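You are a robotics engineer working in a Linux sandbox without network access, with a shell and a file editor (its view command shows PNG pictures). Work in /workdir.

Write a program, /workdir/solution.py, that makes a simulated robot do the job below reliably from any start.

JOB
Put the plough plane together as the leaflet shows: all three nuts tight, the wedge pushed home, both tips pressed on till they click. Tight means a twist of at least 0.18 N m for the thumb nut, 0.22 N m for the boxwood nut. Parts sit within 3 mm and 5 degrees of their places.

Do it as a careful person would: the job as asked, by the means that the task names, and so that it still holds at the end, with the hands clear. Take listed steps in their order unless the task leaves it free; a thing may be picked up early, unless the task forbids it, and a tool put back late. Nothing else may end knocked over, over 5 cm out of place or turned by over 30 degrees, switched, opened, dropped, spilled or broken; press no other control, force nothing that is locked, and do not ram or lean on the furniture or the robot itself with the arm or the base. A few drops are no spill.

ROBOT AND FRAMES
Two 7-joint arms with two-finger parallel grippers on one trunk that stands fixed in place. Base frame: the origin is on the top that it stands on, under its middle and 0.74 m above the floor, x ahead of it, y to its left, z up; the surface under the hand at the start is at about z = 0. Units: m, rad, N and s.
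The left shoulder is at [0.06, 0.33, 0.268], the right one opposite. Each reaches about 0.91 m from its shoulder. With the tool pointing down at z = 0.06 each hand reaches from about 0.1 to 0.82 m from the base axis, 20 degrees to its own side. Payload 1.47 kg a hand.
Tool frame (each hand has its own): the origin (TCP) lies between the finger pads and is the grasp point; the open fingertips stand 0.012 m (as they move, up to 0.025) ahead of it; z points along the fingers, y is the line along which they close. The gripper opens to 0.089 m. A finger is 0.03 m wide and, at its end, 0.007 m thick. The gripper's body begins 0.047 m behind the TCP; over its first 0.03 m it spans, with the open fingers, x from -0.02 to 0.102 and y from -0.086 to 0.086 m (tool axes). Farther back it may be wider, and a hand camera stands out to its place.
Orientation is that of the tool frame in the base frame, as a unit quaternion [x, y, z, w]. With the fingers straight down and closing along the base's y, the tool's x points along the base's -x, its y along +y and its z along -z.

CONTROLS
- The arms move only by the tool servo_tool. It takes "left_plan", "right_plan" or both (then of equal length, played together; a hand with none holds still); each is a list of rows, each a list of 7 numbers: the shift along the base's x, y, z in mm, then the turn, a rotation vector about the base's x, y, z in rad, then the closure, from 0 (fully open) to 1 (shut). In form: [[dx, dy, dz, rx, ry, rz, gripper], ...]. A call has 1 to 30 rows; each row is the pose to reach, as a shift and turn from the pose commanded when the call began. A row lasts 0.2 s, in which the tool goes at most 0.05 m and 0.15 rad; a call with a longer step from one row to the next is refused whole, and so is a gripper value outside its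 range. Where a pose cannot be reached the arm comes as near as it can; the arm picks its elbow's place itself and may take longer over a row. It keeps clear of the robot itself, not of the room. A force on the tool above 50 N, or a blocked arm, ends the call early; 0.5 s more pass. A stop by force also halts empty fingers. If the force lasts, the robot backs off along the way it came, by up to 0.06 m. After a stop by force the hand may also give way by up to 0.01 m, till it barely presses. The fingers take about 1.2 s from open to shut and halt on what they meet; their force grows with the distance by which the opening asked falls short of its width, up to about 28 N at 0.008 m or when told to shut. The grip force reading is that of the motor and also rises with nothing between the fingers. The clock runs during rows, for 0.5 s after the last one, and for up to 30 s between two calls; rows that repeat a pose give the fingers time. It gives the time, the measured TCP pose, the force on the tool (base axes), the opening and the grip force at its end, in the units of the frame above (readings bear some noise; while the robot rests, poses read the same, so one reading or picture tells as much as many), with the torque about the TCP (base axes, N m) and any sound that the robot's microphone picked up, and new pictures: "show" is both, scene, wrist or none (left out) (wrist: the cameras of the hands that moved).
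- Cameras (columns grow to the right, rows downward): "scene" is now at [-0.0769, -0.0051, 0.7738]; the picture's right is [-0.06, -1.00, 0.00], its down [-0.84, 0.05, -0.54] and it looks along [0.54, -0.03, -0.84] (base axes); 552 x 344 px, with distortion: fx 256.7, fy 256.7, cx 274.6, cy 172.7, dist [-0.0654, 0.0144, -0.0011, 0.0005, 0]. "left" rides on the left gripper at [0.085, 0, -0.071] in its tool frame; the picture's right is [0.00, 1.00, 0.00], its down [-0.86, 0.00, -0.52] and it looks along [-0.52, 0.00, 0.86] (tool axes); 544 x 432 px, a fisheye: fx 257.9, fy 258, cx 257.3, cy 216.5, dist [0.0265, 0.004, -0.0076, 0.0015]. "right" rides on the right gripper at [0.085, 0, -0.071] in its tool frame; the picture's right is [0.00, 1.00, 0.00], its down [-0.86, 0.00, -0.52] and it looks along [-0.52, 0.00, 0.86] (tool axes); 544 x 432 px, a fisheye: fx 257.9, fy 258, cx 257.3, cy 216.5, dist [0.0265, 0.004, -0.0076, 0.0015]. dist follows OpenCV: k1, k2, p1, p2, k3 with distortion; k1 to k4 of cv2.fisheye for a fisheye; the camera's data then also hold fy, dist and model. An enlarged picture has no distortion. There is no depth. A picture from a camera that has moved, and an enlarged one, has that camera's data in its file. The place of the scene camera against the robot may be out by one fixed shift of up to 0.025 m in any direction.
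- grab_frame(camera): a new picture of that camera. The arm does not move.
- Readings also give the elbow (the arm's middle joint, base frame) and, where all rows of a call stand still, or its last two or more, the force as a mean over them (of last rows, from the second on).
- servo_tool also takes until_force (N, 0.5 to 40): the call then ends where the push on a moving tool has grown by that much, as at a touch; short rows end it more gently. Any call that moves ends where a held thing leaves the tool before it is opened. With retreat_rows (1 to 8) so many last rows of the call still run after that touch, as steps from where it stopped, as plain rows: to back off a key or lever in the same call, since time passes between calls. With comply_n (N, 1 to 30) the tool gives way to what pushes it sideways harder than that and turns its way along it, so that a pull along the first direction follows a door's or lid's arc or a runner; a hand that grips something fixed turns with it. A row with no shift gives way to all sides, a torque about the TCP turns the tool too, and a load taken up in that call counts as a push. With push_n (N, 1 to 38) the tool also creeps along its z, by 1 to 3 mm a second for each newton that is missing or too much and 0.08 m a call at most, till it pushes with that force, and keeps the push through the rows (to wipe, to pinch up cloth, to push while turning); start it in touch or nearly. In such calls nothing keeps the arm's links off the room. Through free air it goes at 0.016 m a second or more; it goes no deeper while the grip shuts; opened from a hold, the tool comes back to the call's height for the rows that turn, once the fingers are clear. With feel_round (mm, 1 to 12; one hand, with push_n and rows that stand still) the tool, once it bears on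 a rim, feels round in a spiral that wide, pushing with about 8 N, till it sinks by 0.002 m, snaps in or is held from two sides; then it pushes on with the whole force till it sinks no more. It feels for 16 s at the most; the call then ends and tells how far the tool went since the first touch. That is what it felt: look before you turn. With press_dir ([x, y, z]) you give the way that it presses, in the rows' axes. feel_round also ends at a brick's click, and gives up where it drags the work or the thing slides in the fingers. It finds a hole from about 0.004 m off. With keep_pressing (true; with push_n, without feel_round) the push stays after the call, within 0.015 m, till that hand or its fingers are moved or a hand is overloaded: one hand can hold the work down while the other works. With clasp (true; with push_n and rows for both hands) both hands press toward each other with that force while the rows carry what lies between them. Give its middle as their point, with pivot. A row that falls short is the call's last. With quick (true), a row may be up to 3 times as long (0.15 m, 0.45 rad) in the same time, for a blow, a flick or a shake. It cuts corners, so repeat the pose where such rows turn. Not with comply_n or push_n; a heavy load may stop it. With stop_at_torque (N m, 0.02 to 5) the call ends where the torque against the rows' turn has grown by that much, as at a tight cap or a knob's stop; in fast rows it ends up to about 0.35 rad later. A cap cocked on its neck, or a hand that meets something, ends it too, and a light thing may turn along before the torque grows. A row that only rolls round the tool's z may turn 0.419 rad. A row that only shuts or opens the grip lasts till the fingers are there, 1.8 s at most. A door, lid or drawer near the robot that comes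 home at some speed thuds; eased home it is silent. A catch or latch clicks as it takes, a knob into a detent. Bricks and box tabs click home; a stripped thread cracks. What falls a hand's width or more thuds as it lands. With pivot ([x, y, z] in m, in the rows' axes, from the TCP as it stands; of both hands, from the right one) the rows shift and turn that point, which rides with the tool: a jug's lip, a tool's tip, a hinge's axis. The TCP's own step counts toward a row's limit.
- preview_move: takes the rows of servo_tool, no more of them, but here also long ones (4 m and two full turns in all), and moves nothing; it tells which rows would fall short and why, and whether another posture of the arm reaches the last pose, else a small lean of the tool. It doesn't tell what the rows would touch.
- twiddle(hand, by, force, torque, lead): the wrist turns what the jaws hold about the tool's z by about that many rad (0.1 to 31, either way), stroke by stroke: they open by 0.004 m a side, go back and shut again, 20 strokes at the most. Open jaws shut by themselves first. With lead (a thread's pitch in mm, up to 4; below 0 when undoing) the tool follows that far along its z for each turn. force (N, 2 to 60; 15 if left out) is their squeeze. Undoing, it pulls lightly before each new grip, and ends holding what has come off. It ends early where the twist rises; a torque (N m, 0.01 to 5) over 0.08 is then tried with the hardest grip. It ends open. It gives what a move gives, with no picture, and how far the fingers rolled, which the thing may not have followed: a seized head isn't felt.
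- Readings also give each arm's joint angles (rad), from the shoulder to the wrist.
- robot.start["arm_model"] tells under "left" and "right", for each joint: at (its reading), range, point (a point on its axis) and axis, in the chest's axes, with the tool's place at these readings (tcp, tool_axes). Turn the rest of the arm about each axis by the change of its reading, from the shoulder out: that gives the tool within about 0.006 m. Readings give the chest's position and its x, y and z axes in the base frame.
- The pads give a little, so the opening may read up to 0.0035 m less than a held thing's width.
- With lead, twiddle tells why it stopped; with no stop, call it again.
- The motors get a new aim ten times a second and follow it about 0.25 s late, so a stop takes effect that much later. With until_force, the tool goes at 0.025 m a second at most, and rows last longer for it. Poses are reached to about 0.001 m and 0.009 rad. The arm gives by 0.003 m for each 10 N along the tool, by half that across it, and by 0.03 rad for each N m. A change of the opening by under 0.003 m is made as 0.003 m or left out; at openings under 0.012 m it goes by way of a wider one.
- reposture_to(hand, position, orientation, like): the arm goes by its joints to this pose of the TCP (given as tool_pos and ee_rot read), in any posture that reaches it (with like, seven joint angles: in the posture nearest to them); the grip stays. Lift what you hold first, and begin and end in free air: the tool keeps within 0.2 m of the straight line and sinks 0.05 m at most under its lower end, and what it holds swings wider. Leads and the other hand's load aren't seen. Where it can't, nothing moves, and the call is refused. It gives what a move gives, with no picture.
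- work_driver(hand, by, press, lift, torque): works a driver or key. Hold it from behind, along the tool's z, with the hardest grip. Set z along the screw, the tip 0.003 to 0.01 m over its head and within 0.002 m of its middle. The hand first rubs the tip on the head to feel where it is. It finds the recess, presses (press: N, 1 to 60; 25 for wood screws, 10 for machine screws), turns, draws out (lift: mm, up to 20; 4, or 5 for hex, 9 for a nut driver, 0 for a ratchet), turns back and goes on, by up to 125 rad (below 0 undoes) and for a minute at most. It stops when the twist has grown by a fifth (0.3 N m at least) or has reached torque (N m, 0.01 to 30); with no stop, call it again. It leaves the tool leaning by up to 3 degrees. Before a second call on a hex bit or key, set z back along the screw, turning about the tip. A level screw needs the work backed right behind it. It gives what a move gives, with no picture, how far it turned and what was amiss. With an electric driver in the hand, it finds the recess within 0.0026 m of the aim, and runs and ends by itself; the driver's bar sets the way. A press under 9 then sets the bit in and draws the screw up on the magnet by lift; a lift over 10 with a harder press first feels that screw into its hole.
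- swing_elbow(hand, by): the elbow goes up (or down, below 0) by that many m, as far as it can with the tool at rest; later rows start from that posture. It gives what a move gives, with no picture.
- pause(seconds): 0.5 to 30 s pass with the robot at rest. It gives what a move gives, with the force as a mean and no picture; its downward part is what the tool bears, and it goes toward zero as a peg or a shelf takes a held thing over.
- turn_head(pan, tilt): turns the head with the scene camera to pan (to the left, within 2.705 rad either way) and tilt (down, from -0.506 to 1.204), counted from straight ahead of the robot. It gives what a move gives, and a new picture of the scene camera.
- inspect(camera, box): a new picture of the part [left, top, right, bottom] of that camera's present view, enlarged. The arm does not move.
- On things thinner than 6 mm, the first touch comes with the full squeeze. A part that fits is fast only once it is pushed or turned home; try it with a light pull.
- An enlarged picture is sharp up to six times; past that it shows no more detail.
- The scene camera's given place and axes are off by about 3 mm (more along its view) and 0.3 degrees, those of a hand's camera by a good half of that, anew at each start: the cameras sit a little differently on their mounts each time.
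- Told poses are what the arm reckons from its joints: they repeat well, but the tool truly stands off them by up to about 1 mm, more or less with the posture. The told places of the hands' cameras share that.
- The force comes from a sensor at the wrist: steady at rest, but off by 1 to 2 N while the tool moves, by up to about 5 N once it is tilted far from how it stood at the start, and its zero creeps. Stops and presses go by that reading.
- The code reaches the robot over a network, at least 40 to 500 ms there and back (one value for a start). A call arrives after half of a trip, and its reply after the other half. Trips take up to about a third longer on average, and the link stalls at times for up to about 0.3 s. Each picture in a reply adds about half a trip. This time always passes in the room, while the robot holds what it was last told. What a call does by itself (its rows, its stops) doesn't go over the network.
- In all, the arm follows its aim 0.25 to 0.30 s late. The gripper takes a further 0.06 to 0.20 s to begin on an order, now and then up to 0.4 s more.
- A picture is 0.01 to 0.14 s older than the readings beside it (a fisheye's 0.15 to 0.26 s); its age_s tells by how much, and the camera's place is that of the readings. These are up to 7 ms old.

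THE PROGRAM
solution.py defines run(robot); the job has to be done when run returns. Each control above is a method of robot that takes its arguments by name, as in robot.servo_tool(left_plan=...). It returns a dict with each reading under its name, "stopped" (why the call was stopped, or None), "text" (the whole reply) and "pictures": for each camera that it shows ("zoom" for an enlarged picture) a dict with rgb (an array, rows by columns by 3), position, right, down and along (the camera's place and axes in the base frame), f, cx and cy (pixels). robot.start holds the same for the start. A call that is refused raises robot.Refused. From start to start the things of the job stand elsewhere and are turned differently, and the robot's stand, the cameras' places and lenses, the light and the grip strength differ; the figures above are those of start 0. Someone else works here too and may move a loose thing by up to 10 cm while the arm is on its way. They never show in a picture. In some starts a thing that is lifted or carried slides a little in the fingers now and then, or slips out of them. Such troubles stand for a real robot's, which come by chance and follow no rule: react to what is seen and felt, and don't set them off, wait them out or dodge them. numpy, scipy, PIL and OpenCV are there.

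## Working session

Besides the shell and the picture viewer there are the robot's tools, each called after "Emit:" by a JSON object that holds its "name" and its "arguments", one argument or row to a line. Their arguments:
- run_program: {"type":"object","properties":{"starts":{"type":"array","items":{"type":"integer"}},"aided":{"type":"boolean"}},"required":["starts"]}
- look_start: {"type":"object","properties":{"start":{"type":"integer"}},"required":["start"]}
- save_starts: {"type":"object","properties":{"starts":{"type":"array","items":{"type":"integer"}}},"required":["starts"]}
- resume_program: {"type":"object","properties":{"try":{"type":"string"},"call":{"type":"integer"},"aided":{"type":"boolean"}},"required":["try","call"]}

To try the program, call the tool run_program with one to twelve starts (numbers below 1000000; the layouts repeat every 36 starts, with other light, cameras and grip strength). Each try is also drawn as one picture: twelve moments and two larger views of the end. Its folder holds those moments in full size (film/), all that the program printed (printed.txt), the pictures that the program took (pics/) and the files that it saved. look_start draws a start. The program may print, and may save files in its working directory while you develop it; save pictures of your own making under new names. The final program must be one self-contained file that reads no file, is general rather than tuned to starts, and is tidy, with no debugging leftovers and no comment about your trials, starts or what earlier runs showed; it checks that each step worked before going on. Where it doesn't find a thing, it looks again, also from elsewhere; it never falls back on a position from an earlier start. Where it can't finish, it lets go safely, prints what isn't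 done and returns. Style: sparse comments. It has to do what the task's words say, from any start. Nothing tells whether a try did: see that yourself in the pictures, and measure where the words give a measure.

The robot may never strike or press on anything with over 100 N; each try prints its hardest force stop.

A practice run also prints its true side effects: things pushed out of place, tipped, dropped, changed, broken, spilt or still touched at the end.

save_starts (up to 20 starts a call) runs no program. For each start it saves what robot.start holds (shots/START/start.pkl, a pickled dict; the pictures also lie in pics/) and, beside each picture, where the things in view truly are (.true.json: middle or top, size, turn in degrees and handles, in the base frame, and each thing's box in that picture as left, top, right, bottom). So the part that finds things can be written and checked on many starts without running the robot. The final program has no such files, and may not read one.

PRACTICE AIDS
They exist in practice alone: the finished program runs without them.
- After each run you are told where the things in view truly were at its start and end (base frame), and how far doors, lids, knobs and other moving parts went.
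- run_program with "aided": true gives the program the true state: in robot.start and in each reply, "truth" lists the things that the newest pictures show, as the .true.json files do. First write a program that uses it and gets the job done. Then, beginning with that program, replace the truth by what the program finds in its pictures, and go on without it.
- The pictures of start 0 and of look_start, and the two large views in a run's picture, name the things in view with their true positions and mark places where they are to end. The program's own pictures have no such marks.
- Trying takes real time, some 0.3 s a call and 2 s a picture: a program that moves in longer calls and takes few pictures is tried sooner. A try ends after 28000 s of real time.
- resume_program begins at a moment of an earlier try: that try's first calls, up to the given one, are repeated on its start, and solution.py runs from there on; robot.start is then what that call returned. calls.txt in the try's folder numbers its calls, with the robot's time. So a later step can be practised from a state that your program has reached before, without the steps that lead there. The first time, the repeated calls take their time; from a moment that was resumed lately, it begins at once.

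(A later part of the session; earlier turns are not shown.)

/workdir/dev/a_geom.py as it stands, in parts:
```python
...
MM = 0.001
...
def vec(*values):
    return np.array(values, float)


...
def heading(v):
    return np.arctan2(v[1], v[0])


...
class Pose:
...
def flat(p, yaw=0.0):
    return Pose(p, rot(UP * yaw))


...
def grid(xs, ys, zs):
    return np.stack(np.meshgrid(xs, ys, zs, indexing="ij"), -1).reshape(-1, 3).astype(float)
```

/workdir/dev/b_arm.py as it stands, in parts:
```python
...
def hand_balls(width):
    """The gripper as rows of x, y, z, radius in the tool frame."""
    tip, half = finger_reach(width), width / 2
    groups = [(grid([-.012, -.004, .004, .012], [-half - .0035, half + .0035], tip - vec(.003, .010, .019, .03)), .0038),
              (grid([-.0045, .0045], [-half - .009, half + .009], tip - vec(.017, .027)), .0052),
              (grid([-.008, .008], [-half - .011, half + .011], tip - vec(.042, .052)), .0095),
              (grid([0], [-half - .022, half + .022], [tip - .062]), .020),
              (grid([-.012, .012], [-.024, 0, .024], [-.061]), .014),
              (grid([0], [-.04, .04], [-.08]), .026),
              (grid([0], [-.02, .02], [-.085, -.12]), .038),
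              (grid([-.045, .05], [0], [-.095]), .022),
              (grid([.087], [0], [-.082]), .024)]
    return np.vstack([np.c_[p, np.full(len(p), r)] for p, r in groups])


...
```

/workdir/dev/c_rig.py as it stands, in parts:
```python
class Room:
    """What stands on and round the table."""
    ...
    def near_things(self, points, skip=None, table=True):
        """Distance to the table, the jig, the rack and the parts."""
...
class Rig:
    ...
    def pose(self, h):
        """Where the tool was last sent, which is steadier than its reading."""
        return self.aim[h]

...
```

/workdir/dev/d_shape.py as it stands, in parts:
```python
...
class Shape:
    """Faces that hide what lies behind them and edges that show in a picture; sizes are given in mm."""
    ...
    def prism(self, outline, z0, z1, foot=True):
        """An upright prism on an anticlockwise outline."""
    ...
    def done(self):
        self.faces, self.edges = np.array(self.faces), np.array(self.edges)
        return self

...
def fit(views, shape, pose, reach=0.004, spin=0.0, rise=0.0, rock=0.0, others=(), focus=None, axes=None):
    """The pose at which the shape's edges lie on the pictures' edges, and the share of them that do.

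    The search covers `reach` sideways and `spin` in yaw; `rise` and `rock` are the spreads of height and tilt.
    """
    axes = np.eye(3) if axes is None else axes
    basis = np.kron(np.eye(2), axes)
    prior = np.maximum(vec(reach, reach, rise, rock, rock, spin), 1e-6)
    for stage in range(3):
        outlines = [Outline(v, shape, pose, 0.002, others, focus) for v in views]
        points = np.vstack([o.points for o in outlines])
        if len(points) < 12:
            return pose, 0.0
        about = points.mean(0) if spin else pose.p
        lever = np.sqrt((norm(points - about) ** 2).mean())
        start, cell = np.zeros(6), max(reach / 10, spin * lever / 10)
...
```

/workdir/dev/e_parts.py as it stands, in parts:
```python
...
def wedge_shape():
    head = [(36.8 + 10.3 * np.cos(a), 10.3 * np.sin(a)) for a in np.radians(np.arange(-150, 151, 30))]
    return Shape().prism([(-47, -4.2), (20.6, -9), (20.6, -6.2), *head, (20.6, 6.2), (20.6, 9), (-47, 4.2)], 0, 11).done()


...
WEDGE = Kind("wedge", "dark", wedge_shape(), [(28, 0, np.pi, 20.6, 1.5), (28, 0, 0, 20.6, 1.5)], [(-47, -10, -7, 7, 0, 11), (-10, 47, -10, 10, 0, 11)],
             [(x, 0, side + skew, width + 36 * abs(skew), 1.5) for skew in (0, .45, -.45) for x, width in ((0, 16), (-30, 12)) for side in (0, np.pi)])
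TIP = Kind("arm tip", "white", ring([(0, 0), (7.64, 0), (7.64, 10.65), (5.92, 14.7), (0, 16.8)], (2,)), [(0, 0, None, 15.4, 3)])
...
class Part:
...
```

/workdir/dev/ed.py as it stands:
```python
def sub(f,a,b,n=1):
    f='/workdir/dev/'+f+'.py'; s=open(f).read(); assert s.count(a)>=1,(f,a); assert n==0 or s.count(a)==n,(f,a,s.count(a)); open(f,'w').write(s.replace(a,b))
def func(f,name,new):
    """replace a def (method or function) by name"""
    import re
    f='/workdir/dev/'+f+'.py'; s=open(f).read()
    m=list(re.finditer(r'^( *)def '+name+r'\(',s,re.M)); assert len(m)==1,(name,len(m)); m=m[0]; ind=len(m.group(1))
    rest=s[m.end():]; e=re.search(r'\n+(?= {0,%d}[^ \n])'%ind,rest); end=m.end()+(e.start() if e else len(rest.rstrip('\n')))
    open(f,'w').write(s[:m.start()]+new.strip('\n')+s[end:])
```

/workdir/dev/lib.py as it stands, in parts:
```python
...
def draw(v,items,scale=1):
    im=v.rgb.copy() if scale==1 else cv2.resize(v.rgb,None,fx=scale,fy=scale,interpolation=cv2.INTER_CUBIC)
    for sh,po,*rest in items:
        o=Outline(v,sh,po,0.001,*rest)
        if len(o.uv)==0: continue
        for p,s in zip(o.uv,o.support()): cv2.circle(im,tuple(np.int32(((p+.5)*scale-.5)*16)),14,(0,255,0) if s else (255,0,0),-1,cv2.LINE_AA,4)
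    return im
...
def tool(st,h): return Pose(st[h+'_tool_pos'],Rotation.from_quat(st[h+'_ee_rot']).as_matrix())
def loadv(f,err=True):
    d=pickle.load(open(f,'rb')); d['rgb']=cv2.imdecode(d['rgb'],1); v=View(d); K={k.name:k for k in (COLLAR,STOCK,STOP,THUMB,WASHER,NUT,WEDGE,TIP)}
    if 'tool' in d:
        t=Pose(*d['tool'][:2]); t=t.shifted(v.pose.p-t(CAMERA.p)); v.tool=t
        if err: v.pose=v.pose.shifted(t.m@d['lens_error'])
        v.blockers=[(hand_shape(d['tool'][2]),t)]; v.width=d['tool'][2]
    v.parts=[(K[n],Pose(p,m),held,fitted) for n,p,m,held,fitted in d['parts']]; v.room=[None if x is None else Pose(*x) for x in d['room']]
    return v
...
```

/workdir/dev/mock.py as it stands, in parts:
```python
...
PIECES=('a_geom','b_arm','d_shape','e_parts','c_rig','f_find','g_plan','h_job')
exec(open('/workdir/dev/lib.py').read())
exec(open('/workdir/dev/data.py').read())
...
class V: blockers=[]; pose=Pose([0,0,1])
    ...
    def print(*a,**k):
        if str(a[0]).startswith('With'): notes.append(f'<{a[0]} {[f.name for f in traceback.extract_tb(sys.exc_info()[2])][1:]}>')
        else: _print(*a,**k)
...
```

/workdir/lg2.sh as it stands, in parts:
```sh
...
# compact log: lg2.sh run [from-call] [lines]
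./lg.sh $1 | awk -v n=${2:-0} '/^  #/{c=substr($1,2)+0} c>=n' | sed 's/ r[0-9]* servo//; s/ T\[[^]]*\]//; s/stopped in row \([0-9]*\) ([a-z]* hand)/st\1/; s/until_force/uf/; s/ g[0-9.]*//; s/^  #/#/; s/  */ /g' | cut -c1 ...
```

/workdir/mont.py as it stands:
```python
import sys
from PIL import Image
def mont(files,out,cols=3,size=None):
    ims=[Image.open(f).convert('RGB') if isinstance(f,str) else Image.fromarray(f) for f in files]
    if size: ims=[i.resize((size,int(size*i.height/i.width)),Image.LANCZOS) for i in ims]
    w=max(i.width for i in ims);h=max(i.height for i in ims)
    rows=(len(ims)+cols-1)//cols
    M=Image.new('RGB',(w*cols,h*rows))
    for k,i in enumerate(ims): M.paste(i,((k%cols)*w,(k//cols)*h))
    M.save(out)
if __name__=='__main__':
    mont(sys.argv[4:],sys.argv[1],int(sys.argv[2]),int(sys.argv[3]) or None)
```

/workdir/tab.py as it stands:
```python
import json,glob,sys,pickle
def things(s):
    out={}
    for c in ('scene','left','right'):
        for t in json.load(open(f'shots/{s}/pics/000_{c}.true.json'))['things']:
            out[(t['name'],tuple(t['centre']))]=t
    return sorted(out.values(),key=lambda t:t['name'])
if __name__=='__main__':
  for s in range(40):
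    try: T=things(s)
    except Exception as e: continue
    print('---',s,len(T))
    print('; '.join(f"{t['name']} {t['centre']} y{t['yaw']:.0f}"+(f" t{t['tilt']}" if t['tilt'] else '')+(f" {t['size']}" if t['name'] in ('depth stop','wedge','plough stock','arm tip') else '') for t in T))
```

Emit:
{"name": "run_program", "arguments": {
  "starts": [81,107,89,108],
  "aided": true
}}

```text
start 81: the program ran to its end; ended at 458 s after 243 calls; force stops 0; side effects: none; picture: runs/030_start81/film.png
truly, at the start (base frame, m): plough stock middle [0.559, 0.156, 0.02], turned -102.0 degrees; wedge middle [0.798, -0.149, 0.006], turned -158.0 degrees; depth stop middle [0.393, 0.121, 0.014], turned 8.0 degrees; spacer collar middle [0.665, 0.03, 0.006], turned 26.0 degrees; brass washer middle [0.305, 0.035, 0.019], turned -180.0 degrees; spacer collar middle [0.694, 0.149, 0.006], turned 65.0 degrees; brass washer middle [0.25, 0.035, 0.019], turned -180.0 degrees; thumb nut middle [0.048, -0.061, 0.008], turned 4.0 degrees; boxwood nut middle [0.429, 0.154, 0.008], turned 94.0 degrees; arm tip middle [0.307, -0.022, 0.009], turned -152.0 degrees; boxwood nut middle [0.313, -0.207, 0.008], turned -147.0 degrees; arm tip middle [0.363, 0.109, 0.009], turned 91.0 degrees; plough fence middle [0.5, -0.056, 0.061], turned -180.0 degrees; leaflet middle [0.55, -0.376, 0.133], turned -179.0 degrees
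truly, at the end (base frame, m): plough stock middle [0.501, -0.036, 0.07], turned -180.0 degrees; wedge middle [0.476, -0.016, 0.065], turned -50.0 degrees; depth stop middle [0.393, 0.121, 0.014], turned 8.0 degrees; spacer collar middle [0.56, -0.036, 0.044], turned 26.0 degrees; brass washer middle [0.305, 0.035, 0.019], turned -180.0 degrees; spacer collar middle [0.441, -0.036, 0.044], turned 35.0 degrees; brass washer middle [0.25, 0.035, 0.019], turned -180.0 degrees; thumb nut middle [0.048, -0.061, 0.008], turned 4.0 degrees; boxwood nut middle [0.429, 0.154, 0.008], turned 94.0 degrees; arm tip middle [0.56, -0.035, 0.113], turned -123.0 degrees; boxwood nut middle [0.313, -0.207, 0.008], turned -147.0 degrees; arm tip middle [0.44, -0.036, 0.113], turned 16.0 degrees; leaflet middle [0.55, -0.376, 0.133], turned -179.0 degrees
With the wedge: the wedge does not go in.

start 107: the program ran to its end; ended at 333 s after 184 calls; force stops 0; side effects: none; picture: runs/030_start107/film.png
truly, at the start (base frame, m): plough stock middle [0.356, -0.141, 0.02], turned 3.0 degrees; wedge middle [0.19, 0.138, 0.006], turned 44.0 degrees; depth stop middle [0.554, 0.209, 0.019], turned 17.0 degrees; spacer collar middle [0.57, -0.042, 0.006], turned -159.0 degrees; brass washer middle [0.695, -0.035, 0.019], turned 0.0 degrees; spacer collar middle [0.471, 0.227, 0.006], turned -106.0 degrees; brass washer middle [0.75, -0.035, 0.019], turned 0.0 degrees; thumb nut middle [0.567, 0.189, 0.008], turned -71.0 degrees; boxwood nut middle [0.777, 0.294, 0.008], turned -150.0 degrees; arm tip middle [0.439, -0.041, 0.009], turned -127.0 degrees; boxwood nut middle [0.635, 0.179, 0.008], turned -22.0 degrees; arm tip middle [0.499, 0.17, 0.009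], turned -87.0 degrees; leaflet middle [0.436, 0.376, 0.133], turned 2.0 degrees; plough fence middle [0.5, 0.056, 0.061], turned 0.0 degrees
truly, at the end (base frame, m): plough stock middle [0.5, 0.036, 0.07], turned 0.0 degrees; wedge middle [0.524, 0.015, 0.065], turned 130.0 degrees; depth stop middle [0.554, 0.209, 0.019], turned 17.0 degrees; spacer collar middle [0.44, 0.035, 0.044], turned -143.0 degrees; brass washer middle [0.695, -0.035, 0.019], turned 0.0 degrees; spacer collar middle [0.56, 0.036, 0.044], turned -125.0 degrees; brass washer middle [0.75, -0.035, 0.019], turned 0.0 degrees; thumb nut middle [0.567, 0.189, 0.008], turned -71.0 degrees; boxwood nut middle [0.777, 0.294, 0.008], turned -150.0 degrees; arm tip middle [0.44, 0.035, 0.113], turned -142.0 degrees; boxwood nut middle [0.635, 0.179, 0.008], turned -22.0 degrees; arm tip middle [0.56, 0.035, 0.113], turned -102.0 degrees; leaflet middle [0.436, 0.376, 0.133], turned 2.0 degrees
With the arm tip: the fingers met something beside the arm tip.

start 89: the program ran to its end; ended at 427 s after 188 calls; force stops 0; side effects: none; picture: runs/030_start89/film.png
truly, at the start (base frame, m): plough stock middle [0.228, 0.185, 0.02], turned -95.0 degrees; wedge middle [0.491, 0.168, 0.006], turned 19.0 degrees; depth stop middle [0.797, -0.013, 0.026], turned -105.0 degrees; spacer collar middle [0.098, 0.008, 0.006], turned -149.0 degrees; brass washer middle [0.695, -0.035, 0.019], turned 0.0 degrees; spacer collar middle [0.32, 0.018, 0.006], turned -74.0 degrees; brass washer middle [0.75, -0.035, 0.019], turned 0.0 degrees; thumb nut middle [0.732, 0.157, 0.008], turned -23.0 degrees; boxwood nut middle [0.413, -0.091, 0.008], turned -174.0 degrees; arm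 tip middle [0.738, -0.093, 0.009], turned 162.0 degrees; boxwood nut middle [0.507, -0.056, 0.008], turned 152.0 degrees; arm tip middle [0.57, -0.081, 0.009], turned -43.0 degrees; leaflet middle [0.499, 0.351, 0.133], turned 0.0 degrees; plough fence middle [0.5, 0.056, 0.061], turned 0.0 degrees
truly, at the end (base frame, m): plough stock middle [0.499, 0.036, 0.07], turned 0.0 degrees; wedge middle [0.524, 0.015, 0.065], turned 130.0 degrees; depth stop middle [0.797, -0.013, 0.026], turned -105.0 degrees; spacer collar middle [0.559, 0.036, 0.044], turned 142.0 degrees; brass washer middle [0.695, -0.035, 0.019], turned 0.0 degrees; spacer collar middle [0.44, 0.035, 0.044], turned -89.0 degrees; brass washer middle [0.75, -0.035, 0.019], turned 0.0 degrees; thumb nut middle [0.732, 0.157, 0.008], turned -23.0 degrees; boxwood nut middle [0.413, -0.091, 0.008], turned -174.0 degrees; arm tip middle [0.56, 0.035, 0.113], turned 177.0 degrees; boxwood nut middle [0.507, -0.056, 0.008], turned 152.0 degrees; arm tip middle [0.44, 0.035, 0.113], turned -27.0 degrees; leaflet middle [0.499, 0.351, 0.133], turned 0.0 degrees

start 108: the program ran to its end; ended at 404 s after 178 calls; force stops 0; side effects: none; picture: runs/030_start108/film.png
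truly, at the start (base frame, m): plough stock middle [0.263, -0.154, 0.02], turned 114.0 degrees; wedge middle [0.143, 0.099, 0.006], turned 92.0 degrees; depth stop middle [0.709, 0.167, 0.009], turned -152.0 degrees; spacer collar middle [0.521, -0.037, 0.006], turned -166.0 degrees; brass washer middle [0.695, -0.035, 0.019], turned 0.0 degrees; spacer collar middle [0.48, -0.15, 0.006], turned -21.0 degrees; brass washer middle [0.75, -0.035, 0.019], turned 0.0 degrees; thumb nut middle [0.793, -0.181, 0.008], turned 29.0 degrees; boxwood nut middle [0.631, -0.142, 0.008], turned 112.0 degrees; arm tip middle [0.605, 0.191, 0.009], turned 164.0 degrees; boxwood nut middle [0.67, 0.168, 0.008], turned 92.0 degrees; leaflet middle [0.596, 0.364, 0.133], turned 3.0 degrees; plough fence middle [0.5, 0.056, 0.061], turned 0.0 degrees
truly, at the end (base frame, m): plough stock middle [0.499, 0.036, 0.07], turned 0.0 degrees; wedge middle [0.524, 0.016, 0.065], turned 130.0 degrees; depth stop middle [0.709, 0.167, 0.009], turned -152.0 degrees; spacer collar middle [0.439, 0.036, 0.044], turned 149.0 degrees; brass washer middle [0.695, -0.035, 0.019], turned 0.0 degrees; spacer collar middle [0.56, 0.036, 0.044], turned -21.0 degrees; brass washer middle [0.75, -0.035, 0.019], turned 0.0 degrees; thumb nut middle [0.793, -0.181, 0.008], turned 29.0 degrees; boxwood nut middle [0.631, -0.142, 0.008], turned 112.0 degrees; arm tip middle [0.56, 0.036, 0.113], turned 149.0 degrees; boxwood nut middle [0.67, 0.168, 0.008], turned 92.0 degrees; arm tip middle [0.44, 0.036, 0.113], turned 50.0 degrees; leaflet middle [0.596, 0.364, 0.133], turned 3.0 degrees
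```

```bash
cd /workdir; for s in 81 107 89 108; do echo "== $s"; awk '/checkpoint 9/{p=1} p' runs/030_start$s/log.txt | grep -E "^ ?\[|SCAN|^feel|^left|pushed|tip at|^held|^gap|FAILED" | sed 's/ r[0-9]* servo//; s/ T\[[^]]*\]//; s/stopped in row/st/; s/: the force on.*//; s/free.*//; s/\.\([0-9]\)[0-9]/.\1/g; s/  */ /g' | cut -c1-150 | head -48; done
```

```text
== 81
held [1.2 0.5 0.9] 0.5 0.8 
SCANZ
 [[ 3.5 3.0 2.5 2.0 1.5 1.0 0.5 0.0 -0.5 -1.0 -1.5 -2.0]
 [ 0.0 0.0 0.0 0.0 0.0 0.0 0.0 0.0 0.0 0.0 0.0 0.0]
 [ 4.3 4.1 4.1 18.0 18.0 18.0 18.0 18.0 18.0 18.0 18.0 18.0]
 [ 2.2 1.9 1.6 1.0 0.8 0.4 -0.2 -0.5 -1.0 -1.4 -2.1 -2.5]
 [ 0.5 0.5 0.1 -0.0 0.2 0.2 0.4 0.3 0.2 0.1 0.4 0.3]
 [ -0.3 -0.7 0.2 0.2 -0.1 0.0 0.0 0.3 0.3 0.1 0.1 0.1]
 [ -0.1 0.1 0.2 0.1 0.1 -0.1 -0.1 -0.1 0.1 0.1 0.0 0.1]
 [-50.0 -50.0 -50.0 -50.0 -50.0 -50.0 -50.0 -50.0 -50.0 -50.0 -50.0 -50.0]
 [ 1.0 1.0 0.0 1.0 0.0 1.0 1.0 1.0 2.0 2.0 2.0 3.0]]
SCANY
 [[ 0.0 0.0 0.0 0.0 0.0 0.0 0.0 0.0 0.0]
 [ 0.0 1.0 -1.0 2.0 -2.0 3.0 -3.0 4.0 -4.0]
 [ 5.7 4.7 6.7 4.5 8.0 4.0 9.6 3.8 9.8]
 [ -1.0 -0.6 -1.1 -0.9 -0.6 -0.2 -0.7 -0.9 -0.4]
 [ 0.5 0.3 0.5 0.5 0.3 0.5 0.4 0.4 0.4]
 [ -0.5 -0.5 -0.4 -0.4 -0.3 -1.0 -0.5 -0.7 -0.6]
 [ -0.2 -0.3 -0.3 -0.4 0.0 -0.2 -0.2 -0.4 -0.1]
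 [-49.0 -49.0 -49.0 -49.0 -48.0 -48.0 -48.0 -48.0 -48.0]
 [ 3.0 3.0 3.0 4.0 4.0 4.0 4.0 5.0 5.0]]
held [-0.1 1.0 0.1] 1.5 0.8 
feel 0 in by 4.5
feel 1 in by 4.7
feel 2 in by 4.5
feel 3 in by 4.5
feel 4 in by 4.5
feel 5 in by 5.3
feel 6 in by 4.3
feel 7 in by 5.1
feel 8 in by 5.1
FAILED the wedge does not go in ['enter_wedge:2039', 'feel_in:1688']
held [-0.3 0.8 -0.2] 1.1 0.7 
feel 0 in by 4.0
feel 1 in by 4.5
feel 2 in by 4.7
feel 3 in by 4.5
feel 4 in by 5.1
feel 5 in by 4.7
feel 6 in by 4.2
feel 7 in by 4.5
feel 8 in by 18.0
left 14.0 (-49.0, 2)
pushed to -2.3
gap wedge [-2.3 -0.1 -0.0] 0.9 [wedge truth-seen [0.1 0.9 0.1] tilt 1] [stock truth-seen [ 0.0 0.1 -0.0] tilt 0]
held [0.1 0.0 0.2] 0.0 0.8 
feel 0 in by 7.0
tip at [-0.0 -0.2 -0.1]
== 107
held [-0.3 0.0 0.2] 0.0 0.9 
SCANZ
 [[ 3.5 3.0 2.5 2.0 1.5 1.0 0.5 0.0 -0.5 -1.0 -1.5 -2.0]
 [ 0.0 0.0 0.0 0.0 0.0 0.0 0.0 0.0 0.0 0.0 0.0 0.0]
 [ 4.7 4.5 4.7 4.7 18.0 18.0 18.0 18.0 18.0 18.0 18.0 18.0]
 [ 2.8 2.8 2.1 1.4 1.5 0.5 0.2 0.1 -0.6 -1.1 -1.4 -2.2]
 [ 1.1 0.5 0.4 0.8 -0.0 -0.0 0.0 -0.1 -0.2 0.0 0.2 0.2]
 [ -0.5 -0.7 -0.7 -0.4 0.0 0.0 0.0 -0.0 0.1 0.0 -0.0 0.1]
 [ -0.1 -0.2 0.1 0.1 0.3 0.3 0.2 0.1 0.3 0.4 0.4 0.3]
 [131.0 131.0 131.0 131.0 131.0 131.0 131.0 131.0 131.0 131.0 131.0 131.0]
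 [ 1.0 1.0 1.0 1.0 1.0 1.0 0.0 1.0 1.0 1.0 1.0 2.0]]
SCANY
 [[ -0.2 -0.2 -0.2 -0.2 -0.2 -0.2 -0.2 -0.2 -0.2]
 [ 0.0 1.0 -1.0 2.0 -2.0 3.0 -3.0 4.0 -4.0]
 [ 18.0 18.0 18.0 18.0 13.3 18.0 12.7 18.0 13.3]
 [ -0.1 0.3 -0.3 -0.4 -0.3 -0.0 -0.4 -0.5 -0.0]
 [ 0.2 0.1 0.3 0.1 0.6 0.0 1.1 0.2 1.1]
 [ -0.1 0.1 0.3 -0.1 0.2 -0.2 -0.0 0.1 0.1]
 [ 0.2 0.4 0.2 0.1 0.4 0.3 0.3 0.2 0.3]
 [131.0 131.0 131.0 131.0 131.0 131.0 131.0 131.0 131.0]
 [ 1.0 1.0 1.0 1.0 1.0 1.0 1.0 1.0 1.0]]
held [-0.0 0.1 0.0] 0.2 0.9 
feel 0 in by 18.0
left 14.0 (130.0, 1)
pushed to -0.9
gap wedge [-2.7 0.4 -0.0] 0.9 [wedge truth-seen [1.3 1.1 0.3] tilt 0] [stock truth-seen [ 2.2 -0.0 0.1] tilt 0]
FAILED the fingers met something beside the arm tip ['pick:1560', 'take:1415']
held [-0.8 0.3 0.2] -0.0 0.8 
feel 0 in by 7.0
tip at [ 0.1 -1.4 -0.2]
gap arm tip [ 0.3 -0.3 2.1] 0.9 [arm t truth-seen [ 0.0 -1.3 -2.5] tilt 0] 
held [-0.0 -0.2 0.5] 0.0 0.8 
feel 0 in by 0.9
feel 1 in by 7.0
tip at [ 0.5 -0.5 -0.5]
gap arm tip [-0.1 0.3 1.4] 0.7 [arm t truth-seen [ 0.5 -1.2 -1.8] tilt 0] 
== 89
held [0.2 0.7 0.5] -0.2 0.8 
SCANZ
 [[ 3.5 3.0 2.5 2.0 1.5 1.0 0.5 0.0 -0.5 -1.0 -1.5 -2.0]
 [ 0.0 0.0 0.0 0.0 0.0 0.0 0.0 0.0 0.0 0.0 0.0 0.0]
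 [ 18.0 18.0 18.0 18.0 18.0 4.9 4.3 4.0 18.0 18.0 18.0 18.0]
 [ 3.5 3.4 3.0 2.8 2.3 1.7 1.0 0.2 -0.0 -0.1 -0.8 -1.6]
 [ 0.6 0.3 -0.6 -0.2 -0.6 -0.7 -0.5 0.0 -0.5 -0.3 -0.6 -0.3]
 [ 0.3 -0.2 -0.1 -0.2 0.1 0.0 -0.0 -0.2 0.1 -0.1 -0.1 -0.2]
 [ 0.0 0.2 0.5 0.8 0.4 0.4 0.6 0.4 0.2 0.5 0.4 0.4]
 [128.0 129.0 129.0 129.0 129.0 129.0 129.0 129.0 129.0 129.0 129.0 129.0]
 [ 3.0 3.0 3.0 2.0 2.0 2.0 1.0 1.0 1.0 1.0 1.0 1.0]]
SCANY
 [[ 0.8 0.8 0.8 0.8 0.8 0.8 0.8 0.8 0.8]
 [ 0.0 1.0 -1.0 2.0 -2.0 3.0 -3.0 4.0 -4.0]
 [ 5.3 4.9 6.1 3.6 6.9 2.8 8.4 2.8 10.4]
 [ 0.8 0.7 0.9 0.9 0.6 1.3 0.5 1.6 0.9]
 [ -0.1 0.0 0.1 0.0 0.1 0.5 0.4 0.6 0.4]
 [ -0.2 -0.8 -0.4 -0.7 -0.6 -0.7 -0.7 -0.8 -0.7]
 [ 0.4 0.5 0.2 0.3 0.5 0.3 0.3 0.0 0.6]
 [128.0 128.0 128.0 128.0 128.0 129.0 129.0 130.0 130.0]
 [ 1.0 1.0 1.0 1.0 1.0 1.0 1.0 1.0 1.0]]
held [ 0.3 -0.5 2.1] -0.4 0.7 
feel 0 in by 18.0
left 14.0 (130.0, 1)
pushed to -3.5
gap wedge [-2.0 0.0 -0.0] 0.9 [wedge truth-seen [-1.1 1.1 0.4] tilt 0] [stock truth-seen [-0.0 1.2 0.1] tilt 0]
held [0.5 0.4 0.2] -0.0 0.9 
feel 0 in by 0.3
feel 1 in by 7.0
tip at [-0.1 1.9 -0.9]
gap arm tip [ 0.2 -0.2 1.9] 0.9 [arm t truth-seen [-1.1 0.4 -2.3] tilt 0] 
held [0.8 0.2 0.6] 0.0 0.8 
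feel 0 in by 7.0
tip at [-0.1 1.5 0.4]
gap arm tip [ 0.1 -0.1 0.3] 0.9 [arm t truth-seen [ 0.3 0.9 -0.7] tilt 0] 
== 108
held [0.9 0.5 0.5] -0.1 0.7 
SCANZ
 [[ 3.5 3.0 2.5 2.0 1.5 1.0 0.5 0.0 -0.5 -1.0 -1.5 -2.0]
 [ 0.0 0.0 0.0 0.0 0.0 0.0 0.0 0.0 0.0 0.0 0.0 0.0]
 [ 4.7 5.3 4.7 4.7 6.3 18.0 18.0 18.0 18.0 18.0 6.3 5.7]
 [ 2.9 2.6 2.3 1.8 1.0 0.3 0.0 0.0 -0.6 -0.7 -1.3 -1.8]
 [ 0.5 0.6 0.7 0.6 -0.0 -0.0 0.1 0.0 0.1 0.0 0.1 0.2]
 [ -1.0 -0.3 -0.5 -0.4 -0.2 0.2 -0.1 -0.0 -0.4 -0.1 -0.2 0.3]
 [ 0.1 0.1 0.4 0.1 0.1 0.4 0.5 0.6 0.3 0.5 0.3 0.4]
 [131.0 131.0 131.0 131.0 131.0 131.0 131.0 131.0 131.0 131.0 131.0 131.0]
 [ 1.0 1.0 1.0 1.0 1.0 1.0 1.0 1.0 1.0 1.0 1.0 1.0]]
SCANY
 [[ 0.0 0.0 0.0 0.0 0.0 0.0 0.0 0.0 0.0]
 [ 0.0 1.0 -1.0 2.0 -2.0 3.0 -3.0 4.0 -4.0]
 [ 18.0 18.0 18.0 18.0 18.0 18.0 13.1 18.0 13.1]
 [ -0.5 -0.2 -0.3 -0.3 -0.2 -0.3 -0.5 -0.4 0.1]
 [ -0.0 0.4 0.2 0.1 -0.0 0.3 1.3 0.4 1.1]
 [ 0.0 0.0 0.0 0.0 0.8 0.1 0.0 -0.2 0.1]
 [ 0.2 -0.1 0.5 -0.3 0.1 -0.1 0.4 0.5 -0.1]
 [130.0 130.0 130.0 130.0 131.0 131.0 131.0 131.0 131.0]
 [ 1.0 1.0 1.0 1.0 1.0 1.0 1.0 1.0 1.0]]
held [-0.1 -0.0 0.1] -0.0 0.7 
feel 0 in by 18.0
left 14.0 (131.0, 1)
pushed to -1.3
gap wedge [-2.2 0.3 -0.0] 0.8 [wedge truth-seen [1.0 2.2 0.2] tilt 0] [stock truth-seen [2.0 0.4 0.2] tilt 0]
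held [-0.2 -0.4 0.1] 0.0 0.7 
feel 0 in by 7.0
tip at [-0.5 0.3 -0.3]
gap arm tip [-0.0 -0.0 0.7] 0.8 [arm t truth-seen [-0.6 0.2 -1.1] tilt 0] 
held [-0.6 -0.1 0.3] -0.0 0.8 
feel 0 in by 7.0
tip at [ 0.1 0.6 -0.6]
gap arm tip [0.0 0.1 1.2] 0.8 [arm t truth-seen [ 0.1 1.2 -1.6] tilt 0] 
```

```bash
cd /workdir && cat > /tmp/w1.py <<'E'
PIECES=('a_geom','b_arm','d_shape','e_parts')
exec(open('/workdir/dev/lib.py').read())
import re
k=0
for f in sorted(glob.glob('runs/030_start*/v[01]*.pkl')+glob.glob('runs/030_start*/v2*.pkl')):
    d=pickle.load(open(f,'rb'))
    if not any(n=='wedge' and h for n,p,m,h,fi in d['parts']): continue
    v=loadv(f); exp=[p for kk,p,h,fi in v.parts if h][0]
    if not f.replace('/v','/o').replace('.pkl','_bring.jpg') in glob.glob('runs/030*/o*'): 
        if 'start107' in f: cv2.imwrite(f'/tmp/c{k}.png',v.rgb[...,::-1]); k+=1
        continue
    t=[t for t in d['truth'] if t['name']=='wedge'][0]
    a,s=fit([v],WEDGE.shape,exp,.004,.05,rise=.002); b,s2=fit([v],WEDGE.shape,a,.002,.01,rise=.003,rock=.08)
    nose=lambda p:(p([-.047,0,.0055])[2]-.065)/MM
    print(f[9:-4],'cam',round(v.tool.m[:,0]@exp.m[:,0]),'truth tilt',t['tilt'],'z',round(t['centre'][2]/MM-65,1),f'| flat nose {nose(a):.1f} {s:.2f} | free nose {nose(b):.1f} mid {(b(WEDGE.middle)[2]-.065)/MM:.1f} pitch {np.degrees(-b.m[2,0]):.1f} roll {np.degrees(b.m[2,1]):.1f} {s2:.2f}')
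    if k<6 and ('start107' in f or 'start89' in f): cv2.imwrite(f'/tmp/c{k}.png',draw(v,[(WEDGE.shape,a)])[...,::-1]); k+=1
E
python3 /tmp/w1.py && python3 mont.py /tmp/m.png 3 620 /tmp/c[0-5].png
```

```text
start107/v067 cam -1 truth tilt 0 z 0.0 | flat nose 0.5 0.90 | free nose 4.9 mid 2.2 pitch 3.3 roll 1.8 0.86
start107/v135 cam -1 truth tilt 0 z 1.0 | flat nose 0.5 0.90 | free nose 5.0 mid 2.3 pitch 3.3 roll -0.0 0.85
start108/v066 cam -1 truth tilt 0 z 1.0 | flat nose 1.0 0.76 | free nose 5.5 mid 2.9 pitch 3.2 roll -1.3 0.79
start108/v134 cam -1 truth tilt 0 z 0.0 | flat nose -0.1 0.74 | free nose 4.4 mid 1.8 pitch 3.2 roll -0.9 0.79
start81/v079 cam -1 truth tilt 0 z 1.0 | flat nose 1.3 0.86 | free nose 5.5 mid 3.1 pitch 3.0 roll 0.1 0.83
start81/v147 cam -1 truth tilt 4 z 1.0 | flat nose -0.4 0.79 | free nose 9.9 mid 4.2 pitch 7.0 roll -0.2 0.83
start81/v177 cam -1 truth tilt 6 z 4.0 | flat nose 0.2 0.69 | free nose 13.7 mid 6.5 pitch 8.8 roll -0.5 0.86
start89/v077 cam -1 truth tilt 2 z -1.0 | flat nose 0.3 0.87 | free nose 2.4 mid 1.3 pitch 1.3 roll -0.3 0.84
start89/v145 cam -1 truth tilt 0 z 1.0 | flat nose -2.0 0.61 | free nose 0.8 mid -1.3 pitch 2.6 roll 1.0 0.63
```

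View /tmp/m.png

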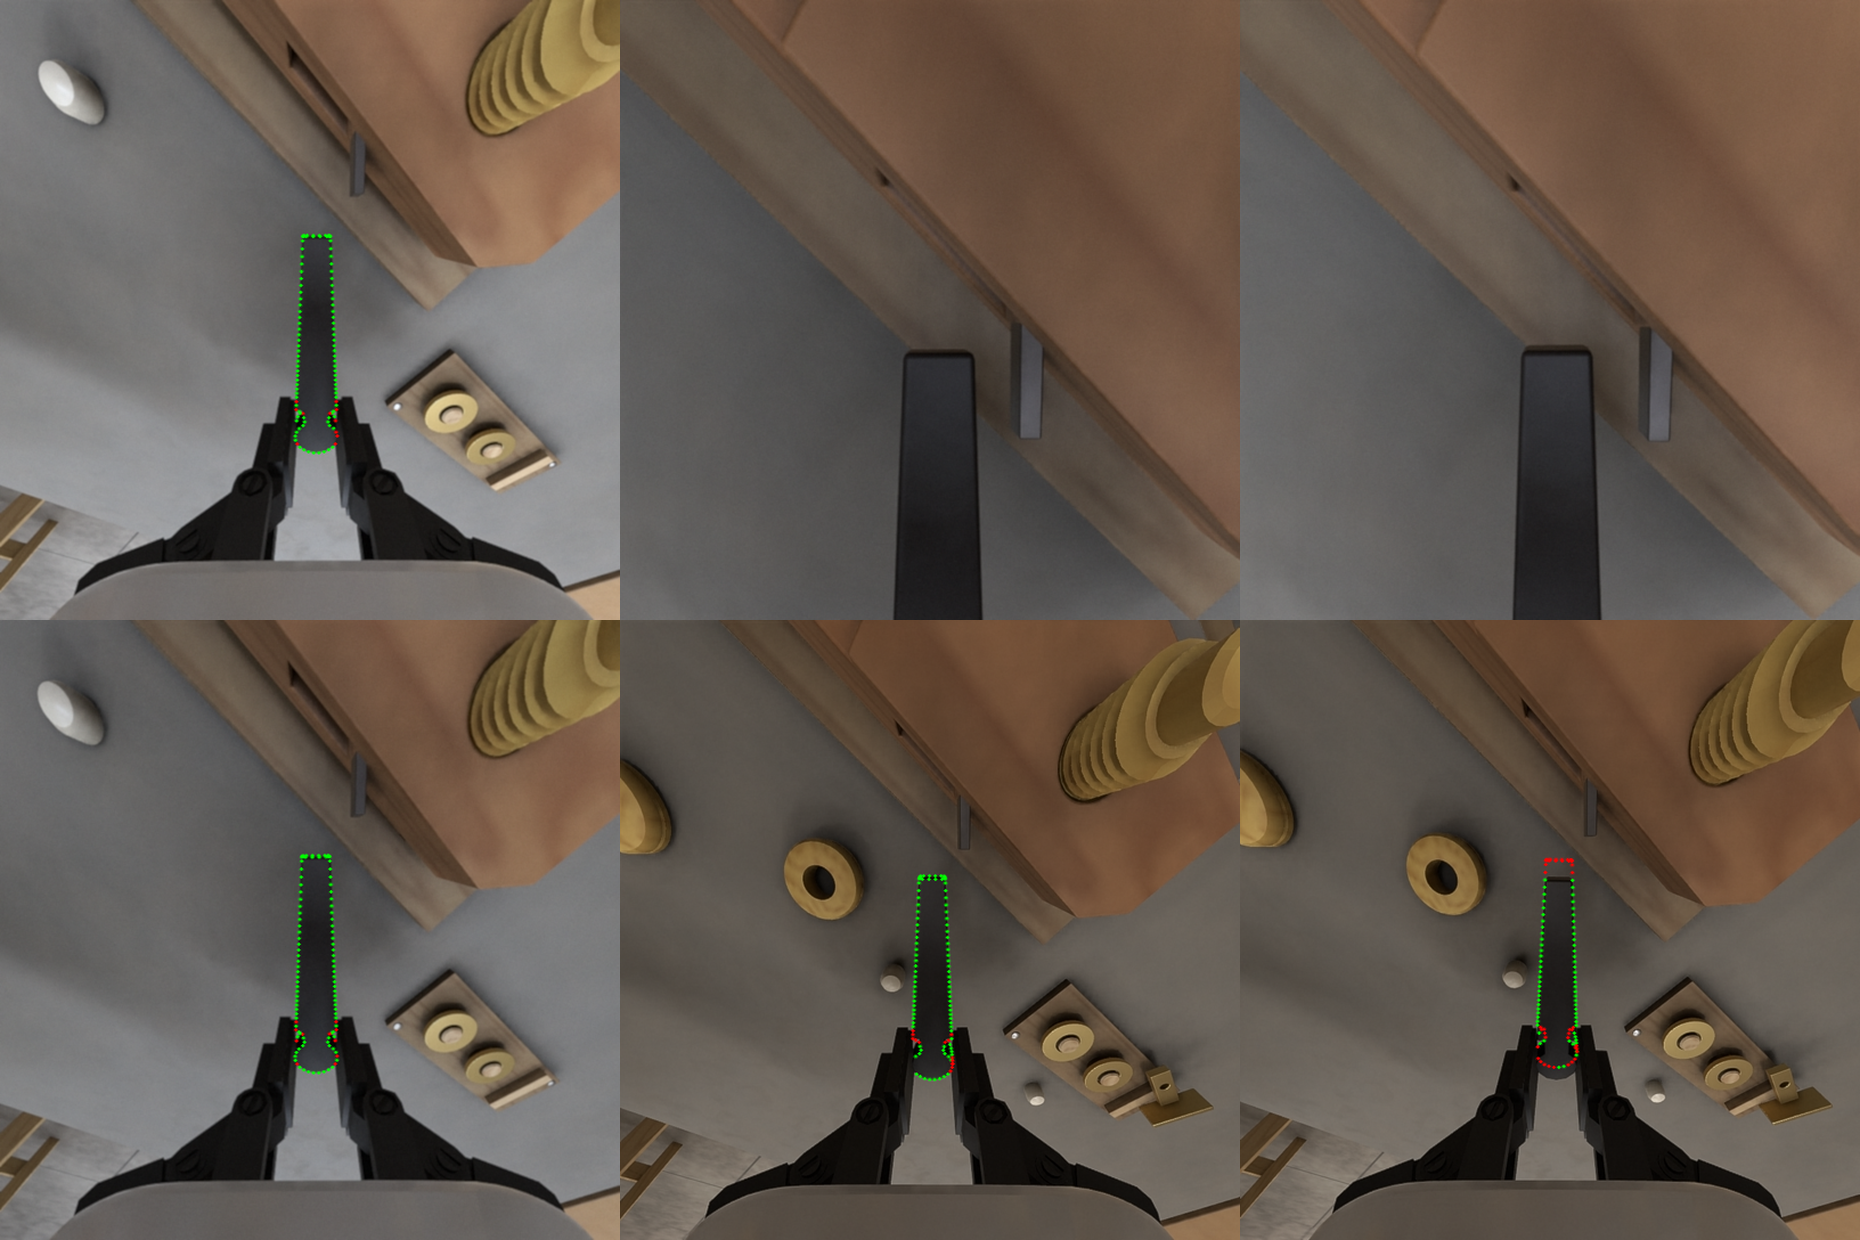

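```bash
cd /workdir && cat > /tmp/e.py <<'E'
exec(open('/workdir/dev/ed.py').read())
sub('d_shape','vec(reach, reach, rise, rock, rock, spin)','vec(reach, reach, rise, *np.broadcast_to(rock, 2), spin)')
E
python3 /tmp/e.py; cat > /tmp/w2.py <<'E'
PIECES=('a_geom','b_arm','d_shape','e_parts')
exec(open('/workdir/dev/lib.py').read())
import re
def ws(a,b,r=10.3):
    head = [(36.8 + r * np.cos(x), r * np.sin(x)) for x in np.radians(np.arange(-150, 151, 30))]
    return Shape().prism([(-47, -a), (20.6, -b), (20.6, -6.2), *head, (20.6, 6.2), (20.6, b), (-47, a)], 0, 11).done()
V=[]
for f in sorted(glob.glob('runs/030_start*/o*_bring.jpg')+glob.glob('runs/028_start*/o*_bring.jpg')):
    g=re.sub(r'o(\d+)_bring.jpg',r'v\1.pkl',f); d=pickle.load(open(g,'rb'))
    if not any(n=='wedge' and h for n,p,m,h,fi in d['parts']) or '028_start89' in f: continue
    v=loadv(g); V.append((g[5:-4],v,[p for kk,p,h,fi in v.parts if h][0],[t for t in d['truth'] if t['name']=='wedge'][0]))
def go(sh,show):
    out=[]
    for n,v,exp,t in V:
        ax=flat([0,0,0],heading(v.tool.m[:,0])).m
        a,s=fit([v],sh,exp,.008,.06,rise=.002,axes=ax); b,s2=fit([v],sh,a,.003,.01,rise=.003,rock=(.002,.08),axes=ax)
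        r=(t['tilt'],t['centre'][2]/MM-65,(b([-.047,0,.0055])[2]-.065)/MM,(b(WEDGE.middle)[2]-.065)/MM,np.degrees(-b.m[2,0]),s,s2); out.append(r)
        if show: print(n,round(v.tool.m[:,0]@exp.m[:,0]),np.array(r))
    out=np.array(out); return out[out[:,0]==0]
for a,b in ((4.2,9),(4.4,9),(4.45,9),(4.45,9.1),(4.5,9.1),(4.5,9)):
    o=go(ws(a,b),False); print(a,b,len(o),o.mean(0),o.std(0))
go(ws(4.45,9),True)
E
python3 /tmp/w2.py
```

```text
4.2 9 12 [0.   0.25 4.86 2.45 2.94 0.85 0.84] [0.   0.6  1.07 0.69 0.63 0.06 0.04]
4.4 9 12 [0.   0.25 3.   1.47 1.86 0.86 0.85] [0.   0.6  0.99 0.67 0.56 0.04 0.03]
4.45 9 12 [0.   0.25 2.58 1.26 1.61 0.86 0.86] [0.   0.6  0.96 0.66 0.55 0.03 0.03]
4.45 9.1 12 [0.   0.25 2.22 1.08 1.39 0.86 0.86] [0.   0.6  1.03 0.69 0.58 0.03 0.03]
4.5 9.1 12 [0.   0.25 1.77 0.85 1.12 0.86 0.87] [0.   0.6  1.02 0.67 0.6  0.03 0.03]
4.5 9 12 [0.   0.25 2.18 1.06 1.36 0.86 0.86] [0.   0.6  1.06 0.69 0.62 0.03 0.03]
028_start101/v082 -1 [0.   0.   2.34 1.27 1.3  0.9  0.88]
028_start107/v067 -1 [ 0.    0.    0.    0.01 -0.    0.9   0.89]
028_start107/v112 -1 [ 1.   -1.   -0.53 -0.17 -0.44  0.86  0.86]
028_start108/v071 -1 [ 2.   -1.   -3.22 -1.11 -2.57  0.8   0.84]
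028_start108/v110 -1 [ 6.   -5.   -9.39 -4.42 -6.05  0.84  0.84]
028_start108/v140 -1 [ 6.   -3.   -7.18 -2.83 -5.3   0.84  0.86]
028_start108/v178 -1 [ 0.   -1.    2.08  0.46  1.97  0.8   0.82]
028_start74/v072 -1 [0.   0.   3.52 1.78 2.12 0.83 0.83]
028_start81/v079 -1 [0.   0.   3.45 1.96 1.82 0.87 0.85]
028_start81/v118 -1 [0.   0.   3.16 1.58 1.93 0.88 0.88]
030_start107/v067 -1 [0.   0.   2.48 1.01 1.79 0.89 0.9 ]
030_start107/v135 -1 [0.   1.   2.64 1.1  1.88 0.89 0.89]
030_start108/v066 -1 [0.   1.   2.53 1.36 1.43 0.81 0.81]
030_start108/v134 -1 [0.   0.   1.95 0.43 1.84 0.82 0.83]
030_start81/v079 -1 [0.   1.   3.83 2.22 1.96 0.83 0.85]
030_start81/v147 -1 [4.   1.   7.79 3.07 5.75 0.79 0.88]
030_start81/v177 -1 [ 6.    4.   11.47  5.24  7.59  0.68  0.89]
030_start89/v077 -1 [ 2.   -1.   -0.36 -0.11 -0.31  0.87  0.88]
030_start89/v145 -1 [0.   1.   2.97 1.88 1.33 0.88 0.88]
```

```bash
cd /workdir && awk '/checkpoint 10/{p=1} p' runs/030_start107/log.txt | head -12 | cut -c1-330; cat > /tmp/k1.py <<'E'
PIECES=('a_geom','b_arm','d_shape','e_parts','c_rig')
exec(open('/workdir/dev/lib.py').read())
f=sorted(glob.glob('runs/030_start107/o14*_look.jpg'))[0]; print(f)
v=loadv(f.replace('/o','/v').replace('_look.jpg','.pkl')); print(v.tool.p,np.degrees(heading(v.tool.m[:,0])),v.width)
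room=Room(); room.fence,room.rack,room.leaflet=v.room; room.parts=[Part(k,p) for k,p,h,fi in v.parts if k is not TIP]
B=hand_balls(v.width)
for z in(.07,.05,.04,.03):
    t=Pose([*v.tool.p[:2],z],v.tool.m); d=room.near_things(t(B[:,:3]),None,False)-B[:,3]; i=np.argsort(d)[:2]; print(z,d[i]/MM,B[i]/MM)
print([(p.kind.name,p.pose.p) for p in room.parts])
E
python3 /tmp/k1.py
```

```text
checkpoint 10 after call 147
== pick arm tip [ 0.44 -0.04  0.00] [(np.float64(0.22), 'right', (0, 0)), (np.float64(0.23), 'right', (0.15, 0))]
  #148 t281.6 r563 servo right_plan=16 p[0.4359,-0.0434,0.0732] F[0.2,-0.2,0.5] T[0.02,0.03,0.0] w0.0 g22.6
  #149 t283.0 r565 servo right_plan=1 p[0.4359,-0.0434,0.0731] F[0.2,-0.1,0.4] T[0.02,0.03,0.0] w0.0228 g0.0
look arm tip [2.48 1.47 0.00] 0.0 0.93 tilt 0.0 [arm t truth-seen [ 1.28 -0.70  0.60] tilt 0]
  #151 t285.6 r570 servo right_plan=6 until_force=6 p[0.4386,-0.0406,0.0402] F[0.0,-0.8,1.3] T[0.07,0.04,0.04] w0.0228 g0.1 stopped in row 6 (right hand): the force on the tool changed by as much as was asked; the commanded pose now lies on the row's line, as far along as the tool got
FAILED the fingers met something beside the arm tip ['pick:1560', 'take:1415']
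  #152 t286.9 r574 servo right_plan=1 p[0.4376,-0.0407,0.0404] F[0.3,0.1,0.3] T[-0.02,0.04,0.01] w0.0288 g0.1
  #153 t287.9 r576 servo right_plan=2 p[0.438,-0.0411,0.0857] F[0.2,0.0,0.2] T[-0.01,0.02,0.0] w0.0288 g0.0
== pick arm tip [ 0.44 -0.04  0.00] [(np.float64(0.23), 'right', (0.15, 0)), (np.float64(0.23), 'right', (0.15, 0))]
  #154 t291.4 r583 servo right_plan=7 p[0.4355,-0.0449,0.0731] F[0.3,0.1,0.3] T[-0.02,0.05,0.01] w0.0288 g0.0
  #155 t292.5 r585 servo right_plan=1 p[0.4355,-0.0448,0.073] F[0.3,0.0,0.3] T[0.0,0.05,0.01] w0.0228 g0.1Traceback (most recent call last):
  File "/tmp/k1.py", line 3, in <module>
    f=sorted(glob.glob('runs/030_start107/o14*_look.jpg'))[0]; print(f)
      ~~~~~~~~~~~~~~~~~~~~~~~~~~~~~~~~~~~~~~~~~~~~~~~~~~~~^^^
IndexError: list index out of range
```

```bash
cd /workdir && sed -i 's/o14\*_look/o15*_look/' /tmp/k1.py && python3 /tmp/k1.py
```

```text
runs/030_start107/o150_look.jpg
[ 0.44 -0.04  0.07] 30.268834446945984 0.0228
0.07 [17.   21.91] [[  0.   -33.4  -37.05  20.  ]
 [  8.   -22.4  -17.05   9.5 ]]
0.05 [ 6.07 18.92] [[  0.   -33.4  -37.05  20.  ]
 [  0.   -40.   -80.    26.  ]]
0.04 [ 5.07 16.2 ] [[  0.   -33.4  -37.05  20.  ]
 [  0.   -40.   -80.    26.  ]]
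0.03 [5.16 9.64] [[  0.   -33.4  -37.05  20.  ]
 [ 87.     0.   -82.    24.  ]]
[('brass washer', array([ 0.69, -0.04,  0.02])), ('brass washer', array([ 0.75, -0.04,  0.02])), ('stock', array([0.5 , 0.03, 0.05])), ('wedge', array([0.52, 0.02, 0.06])), ('spacer collar', array([0.44, 0.04, 0.04])), ('spacer collar', array([0.56, 0.04, 0.04])), ('boxwood nut', array([0.63, 0.18, 0.  ])), ('boxwood nut', array([0.78, 0.29, 0.  ])), ('depth stop', array([0.56, 0.2 , 0.02])), ('thumb nut', array([ 0.57,  0.19, -0.  ]))]
```

```bash
cd /workdir && cat > /tmp/e.py <<'E'
exec(open('/workdir/dev/ed.py').read())
sub('b_arm','''              (grid([-.012, .012], [-.024, 0, .024]''','''              (grid([-.009, .009], [-half - .031, half + .031], [tip - .066]), .012),
              (grid([-.012, .012], [-.024, 0, .024]''')
sub('e_parts','[(-47, -4.2), (20.6, -9), (20.6, -6.2), *head, (20.6, 6.2), (20.6, 9), (-47, 4.2)]','[(-47, -4.68), (20.6, -9.1), (20.6, -6.2), *head, (20.6, 6.2), (20.6, 9.1), (-47, 4.68)]')
E
python3 /tmp/e.py; sed -i 's/^for a,b in ((4.2.*/for a,b in ((4.6,9.1),(4.68,9.1),(4.75,9.1)):/; s/^go(ws.*//' /tmp/w2.py; python3 /tmp/w2.py; grep -E "leaflet|rack|noticed|== pick|FAILED" runs/028_start96/log.txt | head -8 | cut -c1-700; python3 -c "
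import sys; sys.path.insert(0,'.')
from tab import things
for t in things(24): print(t['name'],t['centre'],t['yaw'])"; python3 mont.py /tmp/m.png 2 800 shots/24/pics/000_scene.png runs/028_start74/$(ls runs/028_start74 | grep look | tail -1)
```

```text
4.6 9.1 12 [0.   0.25 0.82 0.38 0.54 0.86 0.86] [0.   0.6  1.   0.66 0.59 0.04 0.04]
4.68 9.1 12 [ 0.    0.25 -0.15 -0.11 -0.05  0.84  0.85] [0.   0.6  1.18 0.75 0.67 0.04 0.03]
4.75 9.1 12 [ 0.    0.25 -1.04 -0.6  -0.54  0.84  0.84] [0.   0.6  1.28 0.87 0.56 0.04 0.03]
leaflet [ 0.50  0.03 -0.00] 0.53
rack [ 0.19  0.10 -0.00] 0.78
noticed brass washer [189.13  98.72  17.00] 0.00; brass washer [150.31  59.96  17.00] 0.00; stock [471.82 407.07  -0.00] 0.85; wedge [578.26 313.56  -0.00] 0.89; thumb nut [278.34 -79.63  -0.00] 0.92; spacer collar [530.31 161.35   0.00] 0.90; spacer collar [525.13  77.65   0.00] 0.88; boxwood nut [310.13  47.80  -0.00] 0.84; arm tip [214.93 211.03  -0.00] 0.81; boxwood nut [ 31.73 108.87  -0.00] 0.76; arm tip [287.75 193.98  -0.00] 0.78; depth stop [250.46 243.71  -0.00] 0.86; missing []
== pick spacer collar [0.53 0.16 0.00] [(np.float64(0.19), 'right', (0, 0)), (np.float64(0.21), 'left', (0, 0))]
FAILED the spacer collar is not where it was ['pick:1553', 'take:1401', 'close_look:1362']
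noticed brass washer [189.13  98.72  17.00] 0.00; brass washer [150.31  59.96  17.00] 0.00; stock [471.82 407.07  -0.00] 0.85; wedge [578.26 313.56  -0.00] 0.89; thumb nut [278.34 -79.63  -0.00] 0.92; spacer collar [525.13  77.65   0.00] 0.88; boxwood nut [310.13  47.80  -0.00] 0.84; arm tip [214.93 211.03  -0.00] 0.81; boxwood nut [ 31.73 108.87  -0.00] 0.76; arm tip [287.75 193.98  -0.00] 0.78; depth stop [250.46 243.71  -0.00] 0.86; spacer collar [462.31 102.63   0.00] 0.92; missing []
== pick spacer collar [0.46 0.10 0.00] [(np.float64(0.01), 'left', (0, 0)), (np.float64(0.03), 'left', (0, 0))]
== pick spacer collar [0.53 0.08 0.00] []
arm tip [0.216, 0.211, 0.009] -58.0
arm tip [0.289, 0.195, 0.009] -164.0
boxwood nut [0.034, 0.108, 0.008] -121.0
boxwood nut [0.312, 0.048, 0.008] 71.0
brass washer [0.191, 0.099, 0.019] -135.0
brass washer [0.152, 0.06, 0.019] -135.0
depth stop [0.258, 0.247, 0.009] -64.0
leaflet [0.591, -0.052, 0.133] -135.0
plough fence [0.393, 0.173, 0.061] -135.0
plough stock [0.471, 0.409, 0.02] 54.0
spacer collar [0.531, 0.162, 0.006] -35.0
spacer collar [0.526, 0.079, 0.006] -61.0
thumb nut [0.28, -0.079, 0.008] 164.0
wedge [0.578, 0.314, 0.006] 178.0
```

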